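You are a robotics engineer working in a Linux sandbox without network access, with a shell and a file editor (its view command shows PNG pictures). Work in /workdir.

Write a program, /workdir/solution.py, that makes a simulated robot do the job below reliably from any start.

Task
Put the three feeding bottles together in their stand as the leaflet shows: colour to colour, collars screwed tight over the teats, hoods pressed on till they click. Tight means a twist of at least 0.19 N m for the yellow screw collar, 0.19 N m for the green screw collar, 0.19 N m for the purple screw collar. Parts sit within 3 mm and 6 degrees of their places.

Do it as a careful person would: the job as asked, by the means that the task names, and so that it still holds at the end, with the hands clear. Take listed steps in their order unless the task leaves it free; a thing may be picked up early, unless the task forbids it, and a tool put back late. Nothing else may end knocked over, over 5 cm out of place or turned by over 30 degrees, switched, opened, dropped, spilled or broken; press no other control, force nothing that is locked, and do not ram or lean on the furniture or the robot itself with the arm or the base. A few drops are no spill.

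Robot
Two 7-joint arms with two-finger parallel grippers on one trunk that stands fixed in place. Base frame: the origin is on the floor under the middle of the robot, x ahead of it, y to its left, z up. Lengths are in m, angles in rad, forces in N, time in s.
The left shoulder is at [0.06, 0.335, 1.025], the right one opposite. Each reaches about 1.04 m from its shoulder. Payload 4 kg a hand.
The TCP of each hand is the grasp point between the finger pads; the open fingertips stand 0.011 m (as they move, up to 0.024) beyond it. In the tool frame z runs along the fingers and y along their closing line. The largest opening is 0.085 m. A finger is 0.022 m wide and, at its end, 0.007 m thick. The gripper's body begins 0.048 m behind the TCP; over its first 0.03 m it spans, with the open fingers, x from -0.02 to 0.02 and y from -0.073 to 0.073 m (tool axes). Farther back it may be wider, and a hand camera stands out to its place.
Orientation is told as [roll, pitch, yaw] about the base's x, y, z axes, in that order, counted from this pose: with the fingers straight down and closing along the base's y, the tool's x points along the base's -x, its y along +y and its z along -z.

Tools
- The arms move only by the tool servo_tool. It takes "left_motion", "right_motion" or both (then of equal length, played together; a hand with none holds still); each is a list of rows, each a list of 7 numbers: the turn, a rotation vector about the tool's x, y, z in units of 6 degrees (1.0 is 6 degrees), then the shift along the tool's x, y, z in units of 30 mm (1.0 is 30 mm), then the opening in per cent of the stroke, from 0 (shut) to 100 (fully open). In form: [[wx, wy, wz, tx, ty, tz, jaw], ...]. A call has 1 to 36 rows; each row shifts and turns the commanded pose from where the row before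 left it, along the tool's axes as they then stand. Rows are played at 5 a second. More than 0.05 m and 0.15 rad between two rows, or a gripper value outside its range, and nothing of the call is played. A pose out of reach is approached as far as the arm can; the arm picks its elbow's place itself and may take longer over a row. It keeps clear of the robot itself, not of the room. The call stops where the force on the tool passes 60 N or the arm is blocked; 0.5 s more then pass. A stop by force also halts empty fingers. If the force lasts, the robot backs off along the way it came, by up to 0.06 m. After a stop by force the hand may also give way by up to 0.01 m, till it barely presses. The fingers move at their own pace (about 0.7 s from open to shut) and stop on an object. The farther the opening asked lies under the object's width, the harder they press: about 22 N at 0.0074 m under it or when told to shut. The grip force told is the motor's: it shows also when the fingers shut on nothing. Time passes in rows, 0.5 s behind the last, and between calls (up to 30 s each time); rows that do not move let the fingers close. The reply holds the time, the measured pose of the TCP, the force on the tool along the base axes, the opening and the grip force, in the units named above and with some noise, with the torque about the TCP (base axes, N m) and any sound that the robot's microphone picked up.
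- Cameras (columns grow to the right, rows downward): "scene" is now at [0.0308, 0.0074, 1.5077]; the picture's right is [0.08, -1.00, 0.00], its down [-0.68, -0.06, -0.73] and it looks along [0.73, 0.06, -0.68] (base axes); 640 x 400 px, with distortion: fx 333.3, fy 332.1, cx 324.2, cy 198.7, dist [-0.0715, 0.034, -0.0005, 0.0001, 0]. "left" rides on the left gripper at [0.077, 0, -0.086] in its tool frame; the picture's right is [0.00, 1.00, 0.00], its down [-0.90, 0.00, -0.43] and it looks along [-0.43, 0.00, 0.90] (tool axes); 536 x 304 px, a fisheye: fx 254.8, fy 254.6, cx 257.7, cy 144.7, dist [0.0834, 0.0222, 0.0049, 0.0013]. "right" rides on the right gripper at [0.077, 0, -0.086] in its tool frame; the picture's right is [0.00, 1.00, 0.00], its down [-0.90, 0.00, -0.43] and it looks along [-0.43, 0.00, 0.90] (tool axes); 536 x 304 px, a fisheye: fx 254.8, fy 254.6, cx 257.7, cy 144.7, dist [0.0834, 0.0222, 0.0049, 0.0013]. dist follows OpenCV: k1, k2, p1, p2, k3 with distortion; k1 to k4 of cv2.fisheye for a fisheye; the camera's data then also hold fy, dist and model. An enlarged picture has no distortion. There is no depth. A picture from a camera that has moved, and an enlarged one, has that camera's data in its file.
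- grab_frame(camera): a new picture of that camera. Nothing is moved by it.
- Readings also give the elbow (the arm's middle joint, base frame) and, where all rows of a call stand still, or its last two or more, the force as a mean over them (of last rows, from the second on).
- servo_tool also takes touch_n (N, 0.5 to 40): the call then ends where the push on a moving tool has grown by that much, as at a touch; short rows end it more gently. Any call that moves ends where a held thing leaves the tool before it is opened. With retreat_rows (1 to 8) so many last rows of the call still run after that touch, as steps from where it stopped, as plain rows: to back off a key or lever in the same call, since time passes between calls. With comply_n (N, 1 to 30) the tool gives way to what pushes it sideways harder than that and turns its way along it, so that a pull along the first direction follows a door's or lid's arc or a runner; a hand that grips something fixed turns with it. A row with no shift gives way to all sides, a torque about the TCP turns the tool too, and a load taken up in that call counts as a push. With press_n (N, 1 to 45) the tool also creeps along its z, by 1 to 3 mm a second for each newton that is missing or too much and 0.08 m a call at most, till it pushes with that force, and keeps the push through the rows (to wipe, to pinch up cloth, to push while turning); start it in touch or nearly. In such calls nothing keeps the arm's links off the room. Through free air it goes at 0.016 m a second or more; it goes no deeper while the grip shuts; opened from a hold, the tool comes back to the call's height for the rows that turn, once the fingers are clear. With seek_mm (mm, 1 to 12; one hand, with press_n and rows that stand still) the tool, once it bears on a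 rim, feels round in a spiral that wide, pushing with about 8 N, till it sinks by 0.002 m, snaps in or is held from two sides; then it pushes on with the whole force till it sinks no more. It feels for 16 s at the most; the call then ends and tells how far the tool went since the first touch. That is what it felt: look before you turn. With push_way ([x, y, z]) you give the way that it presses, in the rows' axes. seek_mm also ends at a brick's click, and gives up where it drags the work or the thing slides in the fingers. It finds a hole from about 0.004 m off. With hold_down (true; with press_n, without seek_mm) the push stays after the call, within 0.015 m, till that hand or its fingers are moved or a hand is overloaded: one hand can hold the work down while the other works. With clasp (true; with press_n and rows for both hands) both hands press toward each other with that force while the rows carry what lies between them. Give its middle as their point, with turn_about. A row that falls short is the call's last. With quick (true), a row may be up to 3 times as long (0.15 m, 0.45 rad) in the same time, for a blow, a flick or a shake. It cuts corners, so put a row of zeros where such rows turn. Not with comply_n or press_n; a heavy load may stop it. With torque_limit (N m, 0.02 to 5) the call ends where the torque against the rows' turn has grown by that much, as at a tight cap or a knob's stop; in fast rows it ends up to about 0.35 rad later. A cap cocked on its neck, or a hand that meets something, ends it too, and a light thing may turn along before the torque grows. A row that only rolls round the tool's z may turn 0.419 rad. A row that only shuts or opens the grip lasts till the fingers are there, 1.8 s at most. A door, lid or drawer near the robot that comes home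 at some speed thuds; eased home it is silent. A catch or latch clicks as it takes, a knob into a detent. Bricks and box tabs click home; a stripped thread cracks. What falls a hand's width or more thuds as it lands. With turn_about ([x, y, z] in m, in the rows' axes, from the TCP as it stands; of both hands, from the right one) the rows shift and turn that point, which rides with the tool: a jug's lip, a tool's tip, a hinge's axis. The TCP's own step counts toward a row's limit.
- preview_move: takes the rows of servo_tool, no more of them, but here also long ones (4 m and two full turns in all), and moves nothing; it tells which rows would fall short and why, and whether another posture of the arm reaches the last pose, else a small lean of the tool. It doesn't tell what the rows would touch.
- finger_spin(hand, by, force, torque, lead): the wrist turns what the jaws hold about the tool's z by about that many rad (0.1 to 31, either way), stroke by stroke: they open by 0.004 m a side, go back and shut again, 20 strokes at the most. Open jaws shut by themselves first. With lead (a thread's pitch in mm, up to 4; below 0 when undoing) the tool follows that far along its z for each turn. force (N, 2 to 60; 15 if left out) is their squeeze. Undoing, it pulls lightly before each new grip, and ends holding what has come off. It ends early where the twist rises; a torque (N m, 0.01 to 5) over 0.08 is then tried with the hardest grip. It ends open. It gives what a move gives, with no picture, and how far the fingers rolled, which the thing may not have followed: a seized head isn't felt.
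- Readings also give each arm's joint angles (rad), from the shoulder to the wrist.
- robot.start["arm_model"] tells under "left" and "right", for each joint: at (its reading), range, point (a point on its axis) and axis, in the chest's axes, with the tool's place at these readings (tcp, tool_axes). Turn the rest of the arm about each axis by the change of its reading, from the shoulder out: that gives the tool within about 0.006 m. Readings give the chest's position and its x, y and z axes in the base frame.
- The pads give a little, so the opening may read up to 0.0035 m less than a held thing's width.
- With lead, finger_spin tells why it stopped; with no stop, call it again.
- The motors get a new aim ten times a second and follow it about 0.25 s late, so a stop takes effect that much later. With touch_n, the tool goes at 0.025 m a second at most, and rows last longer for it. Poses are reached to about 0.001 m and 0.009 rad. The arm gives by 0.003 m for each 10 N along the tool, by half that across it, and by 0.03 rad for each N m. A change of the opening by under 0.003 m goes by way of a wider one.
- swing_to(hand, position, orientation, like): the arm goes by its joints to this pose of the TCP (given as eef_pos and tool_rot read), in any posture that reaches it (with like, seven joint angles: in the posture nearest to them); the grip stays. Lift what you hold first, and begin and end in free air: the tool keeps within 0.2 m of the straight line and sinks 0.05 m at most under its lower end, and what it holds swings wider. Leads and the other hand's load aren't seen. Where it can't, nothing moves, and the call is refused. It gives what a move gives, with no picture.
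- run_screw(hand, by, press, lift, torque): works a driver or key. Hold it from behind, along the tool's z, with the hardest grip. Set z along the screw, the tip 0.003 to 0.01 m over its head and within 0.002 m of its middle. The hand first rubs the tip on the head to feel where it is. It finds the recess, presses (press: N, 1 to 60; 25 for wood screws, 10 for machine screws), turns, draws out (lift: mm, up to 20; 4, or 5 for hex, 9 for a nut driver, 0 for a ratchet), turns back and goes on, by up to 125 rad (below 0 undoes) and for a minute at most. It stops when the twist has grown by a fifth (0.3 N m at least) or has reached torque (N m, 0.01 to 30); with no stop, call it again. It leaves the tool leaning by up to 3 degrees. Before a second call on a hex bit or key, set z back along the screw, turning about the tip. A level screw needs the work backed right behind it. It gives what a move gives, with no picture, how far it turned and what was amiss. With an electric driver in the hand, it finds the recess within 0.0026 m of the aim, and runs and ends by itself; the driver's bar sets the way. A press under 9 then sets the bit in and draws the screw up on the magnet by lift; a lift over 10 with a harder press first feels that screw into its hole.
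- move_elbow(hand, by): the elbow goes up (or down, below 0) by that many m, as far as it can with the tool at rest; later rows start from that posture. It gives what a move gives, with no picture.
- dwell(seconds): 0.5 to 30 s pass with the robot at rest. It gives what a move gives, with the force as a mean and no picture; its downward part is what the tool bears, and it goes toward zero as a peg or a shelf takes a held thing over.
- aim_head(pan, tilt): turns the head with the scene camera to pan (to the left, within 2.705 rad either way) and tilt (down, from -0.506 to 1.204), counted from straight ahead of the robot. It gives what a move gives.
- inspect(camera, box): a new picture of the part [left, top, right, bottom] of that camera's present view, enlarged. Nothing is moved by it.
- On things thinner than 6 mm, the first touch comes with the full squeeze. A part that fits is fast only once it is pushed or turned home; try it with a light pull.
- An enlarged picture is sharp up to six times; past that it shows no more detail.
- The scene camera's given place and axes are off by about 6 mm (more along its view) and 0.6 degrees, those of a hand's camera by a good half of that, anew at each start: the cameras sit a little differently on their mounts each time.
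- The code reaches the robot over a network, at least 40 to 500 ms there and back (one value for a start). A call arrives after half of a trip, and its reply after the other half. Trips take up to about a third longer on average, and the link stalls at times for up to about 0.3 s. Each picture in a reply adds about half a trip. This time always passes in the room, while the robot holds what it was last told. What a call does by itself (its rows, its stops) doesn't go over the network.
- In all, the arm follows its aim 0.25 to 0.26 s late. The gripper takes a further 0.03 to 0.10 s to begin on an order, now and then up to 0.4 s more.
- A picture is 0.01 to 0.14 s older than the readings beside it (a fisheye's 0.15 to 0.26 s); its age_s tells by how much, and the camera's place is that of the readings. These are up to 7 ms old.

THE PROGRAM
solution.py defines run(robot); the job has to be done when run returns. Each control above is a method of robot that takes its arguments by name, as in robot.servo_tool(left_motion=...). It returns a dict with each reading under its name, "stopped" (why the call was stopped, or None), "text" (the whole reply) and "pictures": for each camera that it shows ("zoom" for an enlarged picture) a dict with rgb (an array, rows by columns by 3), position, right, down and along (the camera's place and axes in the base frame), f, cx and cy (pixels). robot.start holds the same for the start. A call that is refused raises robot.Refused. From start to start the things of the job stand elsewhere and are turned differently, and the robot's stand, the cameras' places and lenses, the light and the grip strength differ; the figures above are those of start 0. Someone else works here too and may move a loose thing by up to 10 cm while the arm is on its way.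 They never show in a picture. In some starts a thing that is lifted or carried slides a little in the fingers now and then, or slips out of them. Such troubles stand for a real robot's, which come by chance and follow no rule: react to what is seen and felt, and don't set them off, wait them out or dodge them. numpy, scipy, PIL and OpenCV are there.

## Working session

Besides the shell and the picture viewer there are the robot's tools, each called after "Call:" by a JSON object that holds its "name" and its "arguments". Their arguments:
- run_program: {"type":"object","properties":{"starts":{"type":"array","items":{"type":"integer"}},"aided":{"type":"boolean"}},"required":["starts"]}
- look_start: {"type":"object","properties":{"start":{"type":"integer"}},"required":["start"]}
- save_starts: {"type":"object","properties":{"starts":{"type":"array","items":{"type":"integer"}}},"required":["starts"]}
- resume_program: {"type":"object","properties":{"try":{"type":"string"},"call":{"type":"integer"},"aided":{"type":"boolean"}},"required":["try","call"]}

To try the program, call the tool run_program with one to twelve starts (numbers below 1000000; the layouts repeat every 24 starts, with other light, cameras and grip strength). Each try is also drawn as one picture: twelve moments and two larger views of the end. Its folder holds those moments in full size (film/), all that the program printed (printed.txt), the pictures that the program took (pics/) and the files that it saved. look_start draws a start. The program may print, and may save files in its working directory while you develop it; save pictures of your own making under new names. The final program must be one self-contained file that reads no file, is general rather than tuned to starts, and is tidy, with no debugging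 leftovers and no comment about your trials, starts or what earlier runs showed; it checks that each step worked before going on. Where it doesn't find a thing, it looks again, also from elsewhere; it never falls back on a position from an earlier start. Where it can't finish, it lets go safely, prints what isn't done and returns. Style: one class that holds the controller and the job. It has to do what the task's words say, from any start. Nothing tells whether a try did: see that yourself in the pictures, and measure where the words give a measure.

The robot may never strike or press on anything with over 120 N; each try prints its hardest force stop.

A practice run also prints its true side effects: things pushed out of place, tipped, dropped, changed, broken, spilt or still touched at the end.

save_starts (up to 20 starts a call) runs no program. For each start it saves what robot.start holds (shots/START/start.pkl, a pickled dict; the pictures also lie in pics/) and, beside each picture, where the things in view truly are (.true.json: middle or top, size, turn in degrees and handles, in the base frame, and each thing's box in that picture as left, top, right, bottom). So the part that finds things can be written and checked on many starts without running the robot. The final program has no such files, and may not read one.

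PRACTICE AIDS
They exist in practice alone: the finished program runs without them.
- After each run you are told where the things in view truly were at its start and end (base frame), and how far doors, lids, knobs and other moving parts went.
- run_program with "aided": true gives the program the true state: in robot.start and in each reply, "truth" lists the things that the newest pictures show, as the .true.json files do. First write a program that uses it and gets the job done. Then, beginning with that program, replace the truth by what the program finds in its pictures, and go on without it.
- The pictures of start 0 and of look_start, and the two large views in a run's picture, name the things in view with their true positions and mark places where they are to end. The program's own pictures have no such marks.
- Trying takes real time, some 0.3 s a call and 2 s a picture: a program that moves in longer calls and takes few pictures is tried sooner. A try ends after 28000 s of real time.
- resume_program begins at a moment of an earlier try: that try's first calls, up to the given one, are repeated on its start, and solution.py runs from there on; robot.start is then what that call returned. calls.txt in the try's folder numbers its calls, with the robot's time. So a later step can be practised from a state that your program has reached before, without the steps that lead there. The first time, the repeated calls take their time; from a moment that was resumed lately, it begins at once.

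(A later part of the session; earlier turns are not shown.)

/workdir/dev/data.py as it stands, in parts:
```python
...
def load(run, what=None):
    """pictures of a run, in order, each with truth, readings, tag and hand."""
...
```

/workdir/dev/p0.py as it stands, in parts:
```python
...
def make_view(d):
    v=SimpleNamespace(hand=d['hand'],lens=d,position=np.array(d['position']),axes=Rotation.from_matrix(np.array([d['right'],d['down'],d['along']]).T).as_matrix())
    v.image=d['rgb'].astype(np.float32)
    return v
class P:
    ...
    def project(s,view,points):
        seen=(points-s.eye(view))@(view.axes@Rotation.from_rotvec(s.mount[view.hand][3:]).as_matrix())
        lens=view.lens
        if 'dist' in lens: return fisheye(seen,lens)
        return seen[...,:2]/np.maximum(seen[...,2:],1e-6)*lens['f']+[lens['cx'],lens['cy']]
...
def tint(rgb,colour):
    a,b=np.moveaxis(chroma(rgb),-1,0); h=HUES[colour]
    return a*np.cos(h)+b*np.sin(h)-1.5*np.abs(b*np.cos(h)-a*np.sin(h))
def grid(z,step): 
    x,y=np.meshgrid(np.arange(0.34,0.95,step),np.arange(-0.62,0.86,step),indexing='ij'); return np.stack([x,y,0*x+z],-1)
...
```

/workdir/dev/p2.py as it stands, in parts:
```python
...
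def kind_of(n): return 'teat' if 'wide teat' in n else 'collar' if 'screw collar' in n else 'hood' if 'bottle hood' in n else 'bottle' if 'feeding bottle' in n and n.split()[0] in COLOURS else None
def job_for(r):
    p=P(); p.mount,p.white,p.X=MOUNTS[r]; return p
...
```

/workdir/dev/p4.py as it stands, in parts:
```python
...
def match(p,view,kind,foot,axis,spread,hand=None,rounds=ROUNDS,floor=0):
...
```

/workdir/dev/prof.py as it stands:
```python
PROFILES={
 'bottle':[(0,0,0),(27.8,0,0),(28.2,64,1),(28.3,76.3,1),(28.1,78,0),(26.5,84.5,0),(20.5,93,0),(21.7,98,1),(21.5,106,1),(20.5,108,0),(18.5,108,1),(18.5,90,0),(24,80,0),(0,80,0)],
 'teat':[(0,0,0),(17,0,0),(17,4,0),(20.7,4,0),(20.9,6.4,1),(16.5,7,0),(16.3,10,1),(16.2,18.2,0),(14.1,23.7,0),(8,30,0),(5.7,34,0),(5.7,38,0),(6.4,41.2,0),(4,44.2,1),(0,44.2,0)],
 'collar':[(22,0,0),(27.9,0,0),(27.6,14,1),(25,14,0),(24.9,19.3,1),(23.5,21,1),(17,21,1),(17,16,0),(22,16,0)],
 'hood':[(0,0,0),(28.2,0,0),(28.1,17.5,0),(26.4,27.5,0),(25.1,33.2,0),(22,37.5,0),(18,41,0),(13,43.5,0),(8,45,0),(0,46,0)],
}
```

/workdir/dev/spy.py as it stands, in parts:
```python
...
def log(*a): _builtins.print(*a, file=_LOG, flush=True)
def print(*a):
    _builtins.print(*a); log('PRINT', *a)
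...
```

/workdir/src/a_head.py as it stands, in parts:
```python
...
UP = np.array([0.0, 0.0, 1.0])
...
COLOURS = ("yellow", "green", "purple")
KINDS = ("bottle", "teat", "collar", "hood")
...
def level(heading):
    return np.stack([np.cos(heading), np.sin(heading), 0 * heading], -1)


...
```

```bash
cd /workdir && sed -n 55,62p runs/019_start4/calls.txt | cut -c1-250; python3 - <<'EOF'
import re,glob,numpy as np,collections
np.set_printoptions(precision=2,suppress=True,linewidth=200)
S=collections.defaultdict(list)
for f in sorted(glob.glob('/workdir/runs/019*/log.txt')):
    last={};prevk={}
    for l in open(f):
        m=re.match(r'#(\d+) \[([\d.]+)\|\d+\] servo (\w) n=(\d+) \[([^\]]*)\] h(\S+) l(\S+)',l)
        if not m: continue
        p=np.array([float(x) for x in m[5].split(',')]); h=m[3]; n=int(m[4]); o=float(re.search(r' o (\S+)',l)[1]); k=None
        if h in last:
            d=(p-last[h][0])*1e3; dh=abs(float(m[6])-last[h][1])
            if dh<0.5:
                if n==1 and abs(o-last[h][2])>.003: k='jaw open' if o>last[h][2] else 'jaw shut'
                elif n==4 and 28<d[2]<32: k='up30'
                elif n==3 and 18<d[2]<22: k='up20'
                elif "'touch_n': 3" in l and n>=7 and d[2]<-3: k=f'descend n={n} '+('short' if d[2]>-8 else 'long')
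                elif n==2 and np.abs(d).max()<2 and 'touch' not in l: k='rest'
                if k: S[k].append(d[:2]); S[k+'|'+f[14:-8]+h].append(d[:2])
        last[h]=(p,float(m[6]),o)
for k,v in sorted(S.items()):
    v=np.array(v)
    if '|' not in k and len(v)>4: print(k,len(v),'mean',v.mean(0),'sd',v.std(0),'max',np.abs(v).max(0))
for k,v in sorted(S.items()):
    if k.startswith('up30|') and k[-1]=='l': print(k,np.array(v).round(1).tolist())
EOF
```

```text
55 103.6 s servo_tool
56 103.8 s inspect
57 104.9 s servo_tool
58 106.0 s servo_tool
59 107.0 s servo_tool
60 108.9 s servo_tool
61 109.0 s inspect
62 110.3 s servo_tool
descend n=10 long 21 mean [-0.1   0.31] sd [0.66 0.47] max [1.6 1. ]
descend n=13 long 31 mean [-0.12  0.02] sd [0.64 0.81] max [1.3 1.7]
descend n=13 short 6 mean [ 0.13 -0.4 ] sd [0.77 0.62] max [1.4 1.1]
descend n=19 long 41 mean [ 0.12 -0.08] sd [0.7  0.63] max [1.8 1.7]
descend n=19 short 26 mean [ 0.02 -0.2 ] sd [0.66 0.78] max [1.9 1.8]
descend n=7 short 38 mean [ 0.24 -0.02] sd [0.6  0.72] max [1.6 1.9]
jaw open 306 mean [-0.01  0.04] sd [0.37 0.42] max [1.8 2.1]
jaw shut 321 mean [ 0.01 -0.01] sd [0.27 0.31] max [1.2 1.2]
rest 256 mean [ 0. -0.] sd [0.07 0.08] max [0.5 0.6]
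up20 124 mean [-0.02  0.01] sd [0.77 0.72] max [1.9 2.2]
up30 136 mean [-0.14  0.06] sd [0.69 0.8 ] max [1.8 3.6]
up30|019_start10l [[-0.4, 0.2], [-0.2, 0.0], [-0.7, 0.6], [-1.0, 0.2], [-0.4, 0.0], [0.2, -0.7], [0.2, 0.3], [0.6, 1.0], [0.1, -0.4]]
up30|019_start11l [[1.1, -0.6], [0.9, 0.0], [-0.4, 0.4], [-0.3, 0.6], [0.2, 0.0], [0.1, 0.9], [0.6, 3.6]]
up30|019_start13l [[-0.9, -0.2], [-0.9, -1.3]]
up30|019_start18l [[-0.8, 0.9], [-1.5, 0.5], [-0.4, -0.3], [-0.5, 0.2], [0.1, -0.7], [-0.4, -0.3], [-0.5, 0.1], [-0.6, 0.2]]
up30|019_start21l [[0.0, 0.3], [0.4, -0.4], [-1.1, -0.5], [-0.5, 0.7], [-0.5, -0.1], [-0.8, 0.2], [-0.9, -0.8], [0.1, -0.3]]
up30|019_start22l [[0.1, -0.6], [0.2, 0.2], [0.3, -0.3], [-0.7, 0.9], [-0.6, 0.2], [1.4, -0.1], [-0.1, 0.5], [0.2, -0.4], [-1.3, -0.6], [-0.7, 0.7], [-0.5, -1.0]]
up30|019_start23l [[-0.8, -1.0], [0.9, -0.3], [0.5, 1.1], [-0.4, 0.0], [-0.9, -2.9], [0.4, -2.1], [0.5, 0.4], [0.0, 0.2], [0.2, 0.1], [0.0, 0.4]]
up30|019_start2l [[-1.4, 0.0], [-1.2, -0.2], [-0.9, 1.6], [1.0, 0.9], [-1.8, 0.4], [0.9, -2.1]]
up30|019_start3l [[-1.5, 1.7], [-0.4, -0.1], [-0.5, -1.3], [-0.5, 0.6], [-0.4, 1.9], [-0.8, -0.1], [0.4, 0.5], [0.6, 0.2], [0.1, 0.9], [0.4, -1.0], [0.3, -0.3]]
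up30|019_start4l [[-0.5, 0.7], [-0.4, 0.2], [0.7, -0.8], [-0.3, 0.1], [1.0, -0.1], [0.2, 0.0], [-1.0, -0.1]]
up30|019_start6l [[0.6, -0.1], [-0.7, 0.8], [0.1, 0.9], [0.7, -0.5], [0.1, -0.6], [-1.1, -0.6], [0.8, -0.9], [0.5, 0.1], [-1.1, 0.1], [-0.4, 0.0], [0.4, -0.5], [-0.3, 0.1], [-0.1, 0.8]]
up30|019_start7l [[0.1, 0.7], [-0.1, 0.3], [0.3, -0.6], [1.0, 0.1], [-0.3, 1.0], [-0.2, 0.6], [1.7, 0.3]]
```

```bash
cd /workdir && cat > solution.py <<'EOF'
import numpy as np
np.set_printoptions(precision=2, suppress=True)
def run(robot):
    s = robot.start
    for touch in ({}, {'touch_n': 3}):
        for d, n in ((0.3, 1), (1, 1), (2, 1), (4, 1), (4, 4), (8, 1), (16, 2)):
            E = []; t0 = s['clock']
            for i in range(16):
                p = np.array(s['left_eef_pos']); sign = 1 if (i // 4) % 2 else -1
                s = robot.servo_tool(left_motion=[[0, 0, 0, 0, 0, sign * d / n / 30, 100]] * n, **touch)
                E.append((np.array(s['left_eef_pos']) - p) * 1e3 + [0, 0, sign * d])
            E = np.array(E)
            print(touch, d, n, 'sd', E.std(0), 'lag1', round(float(np.corrcoef(E[1:, :2].ravel(), E[:-1, :2].ravel())[0, 1]), 2), 'dt', round((s['clock'] - t0) / 16, 2))
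EOF
```

```text
(no output)
```

Call:
{"name": "run_program", "arguments": {"starts": [0], "aided": true}}

```text
start 0: the program ran to its end; ended at 212 s after 224 calls; force stops 0; side effects: none; picture: runs/020_start0/film.png
truly, at the start (base frame, m): bottle stand middle [0.61, 0.04, 0.915], turned -90.0 degrees; yellow feeding bottle middle [0.734, 0.355, 0.954], turned 73.0 degrees; wide teat middle [0.544, 0.412, 0.926], turned 15.0 degrees; green feeding bottle middle [0.64, 0.251, 0.958], turned -92.0 degrees; wide teat middle [0.543, 0.327, 0.926], turned 164.0 degrees; purple feeding bottle middle [0.624, 0.418, 0.958], turned -93.0 degrees; wide teat middle [0.522, 0.136, 0.922], turned -69.0 degrees; yellow screw collar middle [0.575, -0.336, 0.914], turned -89.0 degrees; yellow bottle hood middle [0.705, 0.151, 0.923], turned 87.0 degrees; green screw collar middle [0.715, 0.017, 0.91], turned -174.0 degrees; green bottle hood middle [0.663, -0.148, 0.927], turned -167.0 degrees; purple screw collar middle [0.581, -0.211, 0.914], turned 169.0 degrees; purple bottle hood middle [0.663, -0.335, 0.927], turned -89.0 degrees; collar tray middle [0.618, -0.249, 0.906], turned -89.0 degrees; bottle tray middle [0.599, 0.338, 0.906], turned -92.0 degrees; clear feeding bottle middle [0.795, 0.26, 0.975], turned -90.0 degrees
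truly, at the end (base frame, m): bottle stand middle [0.61, 0.04, 0.915], turned -90.0 degrees; yellow feeding bottle middle [0.734, 0.355, 0.954], turned 73.0 degrees; wide teat middle [0.544, 0.412, 0.926], turned 15.0 degrees; green feeding bottle middle [0.64, 0.251, 0.958], turned -92.0 degrees; wide teat middle [0.543, 0.327, 0.926], turned 164.0 degrees; purple feeding bottle middle [0.624, 0.418, 0.958], turned -93.0 degrees; wide teat middle [0.522, 0.136, 0.922], turned -69.0 degrees; yellow screw collar middle [0.575, -0.336, 0.914], turned -89.0 degrees; yellow bottle hood middle [0.705, 0.151, 0.923], turned 87.0 degrees; green screw collar middle [0.715, 0.017, 0.91], turned -174.0 degrees; green bottle hood middle [0.663, -0.148, 0.927], turned -167.0 degrees; purple screw collar middle [0.581, -0.211, 0.914], turned 169.0 degrees; purple bottle hood middle [0.663, -0.335, 0.927], turned -89.0 degrees; collar tray middle [0.618, -0.249, 0.906], turned -89.0 degrees; bottle tray middle [0.599, 0.338, 0.906], turned -92.0 degrees; clear feeding bottle middle [0.795, 0.26, 0.975], turned -90.0 degrees
{} 0.3 1 sd [0.21 0.25 0.49] lag1 -0.29 dt 0.81
{} 1 1 sd [0.31 0.52 0.5 ] lag1 -0.14 dt 0.81
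{} 2 1 sd [0.38 0.36 0.37] lag1 -0.27 dt 0.81
{} 4 1 sd [0.42 0.67 0.52] lag1 -0.31 dt 0.79
{} 4 4 sd [0.53 0.35 0.38] lag1 -0.23 dt 1.41
{} 8 1 sd [0.35 0.51 0.46] lag1 -0.37 dt 0.81
{} 16 2 sd [0.58 0.77 0.5 ] lag1 -0.51 dt 1.03
{'touch_n': 3} 0.3 1 sd [0.48 0.33 0.44] lag1 -0.02 dt 0.8
{'touch_n': 3} 1 1 sd [0.4  0.42 0.59] lag1 -0.13 dt 0.81
{'touch_n': 3} 2 1 sd [0.54 0.35 0.32] lag1 -0.32 dt 0.81
{'touch_n': 3} 4 1 sd [0.5  0.34 0.51] lag1 -0.3 dt 0.8
{'touch_n': 3} 4 4 sd [0.71 0.59 0.55] lag1 -0.6 dt 1.41
{'touch_n': 3} 8 1 sd [0.27 0.65 0.56] lag1 -0.22 dt 0.92
{'touch_n': 3} 16 2 sd [0.35 0.54 0.61] lag1 -0.09 dt 1.25
```

```bash
cd /workdir && cat > solution.py <<'EOF'
import numpy as np
np.set_printoptions(precision=1, suppress=True, linewidth=250)
def run(robot):
    s = robot.start
    for d, n in ((1, 1), (4, 4), (0, 3)):
        P = []
        for i in range(40 if d else 10):
            sign = 1 if i % 2 else -1
            s = robot.servo_tool(left_motion=[[0, 0, 0, 0, 0, sign * d / n / 30, 100]] * n)
            P.append(np.array(s['left_eef_pos']) * 1e3 + [0, 0, sign * d / 2])
        P = np.array(P); P -= P.mean(0)
        print(d, n, 'sd', P.std(0).round(2).tolist(), 'acf', [round(float((P[k:] * P[:-k]).mean() / (P * P).mean()), 2) for k in (1, 2, 3, 5)]); print(P[:24, :2].T)
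EOF
```

```text
(no output)
```

Call:
{"name": "run_program", "arguments": {"starts": [0], "aided": true}}

```text
start 0: the program ran to its end; ended at 101 s after 90 calls; force stops 0; side effects: none; picture: runs/021_start0/film.png
truly, at the start (base frame, m): bottle stand middle [0.61, 0.04, 0.915], turned -90.0 degrees; yellow feeding bottle middle [0.734, 0.355, 0.954], turned 73.0 degrees; wide teat middle [0.544, 0.412, 0.926], turned 15.0 degrees; green feeding bottle middle [0.64, 0.251, 0.958], turned -92.0 degrees; wide teat middle [0.543, 0.327, 0.926], turned 164.0 degrees; purple feeding bottle middle [0.624, 0.418, 0.958], turned -93.0 degrees; wide teat middle [0.522, 0.136, 0.922], turned -69.0 degrees; yellow screw collar middle [0.575, -0.336, 0.914], turned -89.0 degrees; yellow bottle hood middle [0.705, 0.151, 0.923], turned 87.0 degrees; green screw collar middle [0.715, 0.017, 0.91], turned -174.0 degrees; green bottle hood middle [0.663, -0.148, 0.927], turned -167.0 degrees; purple screw collar middle [0.581, -0.211, 0.914], turned 169.0 degrees; purple bottle hood middle [0.663, -0.335, 0.927], turned -89.0 degrees; collar tray middle [0.618, -0.249, 0.906], turned -89.0 degrees; bottle tray middle [0.599, 0.338, 0.906], turned -92.0 degrees; clear feeding bottle middle [0.795, 0.26, 0.975], turned -90.0 degrees
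truly, at the end (base frame, m): bottle stand middle [0.61, 0.04, 0.915], turned -90.0 degrees; yellow feeding bottle middle [0.734, 0.355, 0.954], turned 73.0 degrees; wide teat middle [0.544, 0.412, 0.926], turned 15.0 degrees; green feeding bottle middle [0.64, 0.251, 0.958], turned -92.0 degrees; wide teat middle [0.543, 0.327, 0.926], turned 164.0 degrees; purple feeding bottle middle [0.624, 0.418, 0.958], turned -93.0 degrees; wide teat middle [0.522, 0.136, 0.922], turned -69.0 degrees; yellow screw collar middle [0.575, -0.336, 0.914], turned -89.0 degrees; yellow bottle hood middle [0.705, 0.151, 0.923], turned 87.0 degrees; green screw collar middle [0.715, 0.017, 0.91], turned -174.0 degrees; green bottle hood middle [0.663, -0.148, 0.927], turned -167.0 degrees; purple screw collar middle [0.581, -0.211, 0.914], turned 169.0 degrees; purple bottle hood middle [0.663, -0.335, 0.927], turned -89.0 degrees; collar tray middle [0.618, -0.249, 0.906], turned -89.0 degrees; bottle tray middle [0.599, 0.338, 0.906], turned -92.0 degrees; clear feeding bottle middle [0.795, 0.26, 0.975], turned -90.0 degrees
1 1 sd [0.37, 0.42, 0.31] acf [0.57, 0.43, 0.19, -0.06]
[[-0.1 -0.1 -0.1 -0.1 -0.1  0.1  0.1  0.1 -0.2  0.1 -0.1  0.1 -0.1  0.1 -0.9 -0.6 -0.7  0.4  0.4  0.4  0.3  0.3  0.4  0.4]
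 [ 0.1 -0.3  0.1 -0.   0.2 -0.   0.1  0.2 -0.   0.1 -0.   0.1  0.3 -0.1  0.3  0.2  0.1  0.4  0.3  0.4  0.4  0.3 -0.6  0.5]]
4 4 sd [0.37, 0.34, 0.36] acf [0.08, -0.07, -0.19, -0.01]
[[-0.3  0.3  0.2  0.3  0.1  0.1  0.1  0.8 -0.2  0.1 -0.2  0.1 -0.1  0.1 -0.3 -0.2 -0.4 -0.   0.4  0.4  0.2 -0.6 -0.  -0. ]
 [ 0.2  0.1  0.3  0.3  0.4  0.2 -0.2 -0.1  0.   0.   0.1  0.1  0.2  0.2  0.1  0.3 -0.7  0.4 -0.5 -0.2  0.  -0.2  0.  -0.1]]
0 3 sd [0.05, 0.0, 0.04] acf [-0.28, -0.02, -0.46, -0.35]
[[ 0.   0.   0.  -0.1  0.  -0.1  0.   0.   0.  -0.1]
 [ 0.   0.   0.   0.   0.   0.   0.   0.   0.   0. ]]
```

```bash
cd /workdir && cat > dev/q8.py <<'EOF'
exec(open('/workdir/dev/p4.py').read())
import collections
PATCH={'bottle':(.028,.070,1.0,.039,.10),'teat':(.009,.014,2.8,.028,.2),'collar':(.021,.019,2.8,.037,.3),'hood':(.014,.024,2.8,.039,.3)}
def tintmap(p,view,colour):
    rgb=view.image/p.white[view.hand].astype(np.float32); t=tint(rgb,colour)
    if colour is None: t=np.minimum(t,0.75-t*1.5)
    return t.astype(np.float32)
def candidates(p,view,kind,colour):
    radius,height,arc,outer,cap=PATCH[kind]; G=grid(p.table+.002+height,0.004); eye=p.eye(view)
    T=np.clip(tintmap(p,view,colour),0,cap)/cap
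    to=np.arctan2(eye[1]-G[...,1],eye[0]-G[...,0])
    plane=cv2.remap(T,p.project(view,G).astype(np.float32),None,cv2.INTER_LINEAR) if 0 else None
    def mean(r,angles): return np.mean([cv2.remap(T,p.project(view,G+r*level(to+a)).astype(np.float32),None,cv2.INTER_LINEAR) for a in angles],0)
    S=mean(radius,np.linspace(-arc,arc,9))-mean(outer,np.linspace(-arc,arc,9))
    if kind=='bottle': S-=mean(.014,np.linspace(-3,3,6))
    pk=np.argwhere((S==cv2.dilate(S,np.ones((15,15))))&(S>.1))
    return sorted([(S[tuple(k)],G[tuple(k)]-height*UP) for k in pk],key=lambda c:-c[0])
R=collections.defaultdict(list); FP=collections.defaultdict(list)
for r in RUNS[int(sys.argv[1])::2]:
    p=job_for(r); D=load(r,['survey']); truth={}
    for d in D:
        for t in d['truth']:
            if kind_of(t['name']): truth[t['name'],round(t['centre'][0],2),round(t['centre'][1],2)]=t
    X=p.X['left']; rings=np.array([X[0],X[1],.93])+np.outer([-1,0,1],.088*level(X[3])); got=collections.defaultdict(list); fp=collections.Counter()
    for d in D:
        v=make_view(d)
        for kind in KINDS:
            for colour in ([None] if kind=='teat' else COLOURS):
                C=[c for c in candidates(p,v,kind,colour) if np.linalg.norm((rings-c[1])[:,:2],axis=1).min()>.055]
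                rank=0
                for s,f in C:
                    near=[(k,t) for k,t in truth.items() if np.linalg.norm(f[:2]-t['centre'][:2])<.015]
                    hit=[k for k,t in near if kind_of(k[0])==kind and (kind=='teat' or k[0].startswith(colour))]
                    if hit: got[hit[0]].append((round(float(s),2),rank,round(np.linalg.norm(f[:2]-truth[hit[0]]['centre'][:2])*1e3)))
                    elif not near: rank+=1; FP[kind].append(s)
    for k in truth: 
        g=sorted(got[k])[::-1]; R[kind_of(k[0])].append((g[0] if g else (0,9,0),g[1][0] if len(g)>1 else 0,r[9:],k))
for kind in KINDS:
    L=sorted(R[kind]); print(kind,len(L),'worst',*[f'{a} {b} {c}' for a,b,c,k in L[:4]],'| max rank',max(l[0][1] for l in L),'max err',max(l[0][2] for l in L),'| false/picture >.2,.3,.5:',[round((np.array(FP[kind])>t).sum()/56,1) for t in (.2,.3,.5)])
EOF
time (python3 dev/q8.py 0 & python3 dev/q8.py 1; wait)
```

```text
bottle 24 worst (0.7, 0, 4) 0.4 13 (0.93, 0, 4) 0.81 21 (0.95, 0, 2) 0.91 6 (0.96, 0, 2) 0.94 3 | max rank 0 max err 6 | false/picture >.2,.3,.5: [np.float64(11.1), np.float64(4.6), np.float64(0.3)]
teat 24 worst (0.83, 0, 6) 0.78 23 (0.85, 0, 2) 0.82 6 (0.93, 0, 4) 0.85 13 (0.95, 0, 4) 0.93 1 | max rank 0 max err 12 | false/picture >.2,.3,.5: [np.float64(36.4), np.float64(14.9), np.float64(3.0)]
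collar 24 worst (0.95, 0, 8) 0.91 13 (1.0, 0, 3) 1.0 10 (1.0, 0, 3) 1.0 23 (1.0, 0, 4) 1.0 3 | max rank 0 max err 10 | false/picture >.2,.3,.5: [np.float64(11.3), np.float64(6.6), np.float64(3.6)]
hood 24 worst (0.98, 0, 3) 0.97 21 (0.98, 0, 4) 0.95 6 (0.99, 0, 5) 0.99 19 (1.0, 0, 2) 0.96 23 | max rank 0 max err 14 | false/picture >.2,.3,.5: [np.float64(11.5), np.float64(9.3), np.float64(6.2)]
bottle 24 worst (0.86, 0, 2) 0.8 0 (0.86, 0, 4) 0.84 4 (0.94, 0, 1) 0.25 2 (0.94, 0, 1) 0.9 8 | max rank 0 max err 5 | false/picture >.2,.3,.5: [np.float64(11.8), np.float64(4.9), np.float64(0.4)]
teat 24 worst (0.89, 0, 4) 0.75 11 (0.94, 0, 3) 0.93 22 (0.94, 0, 8) 0.93 22 (0.95, 0, 4) 0.94 4 | max rank 0 max err 8 | false/picture >.2,.3,.5: [np.float64(35.5), np.float64(15.1), np.float64(3.2)]
collar 24 worst (0.98, 0, 3) 0.97 0 (1.0, 0, 1) 0.99 2 (1.0, 0, 1) 1.0 22 (1.0, 0, 4) 1.0 0 | max rank 0 max err 8 | false/picture >.2,.3,.5: [np.float64(11.4), np.float64(6.8), np.float64(3.7)]
hood 24 worst (0.91, 0, 5) 0.9 4 (0.98, 0, 6) 0.98 7 (0.99, 0, 6) 0.92 22 (0.99, 0, 6) 0.99 0 | max rank 0 max err 11 | false/picture >.2,.3,.5: [np.float64(11.7), np.float64(9.7), np.float64(6.4)]
real	2m45.102s
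user	4m1.971s
sys	1m19.658s
```

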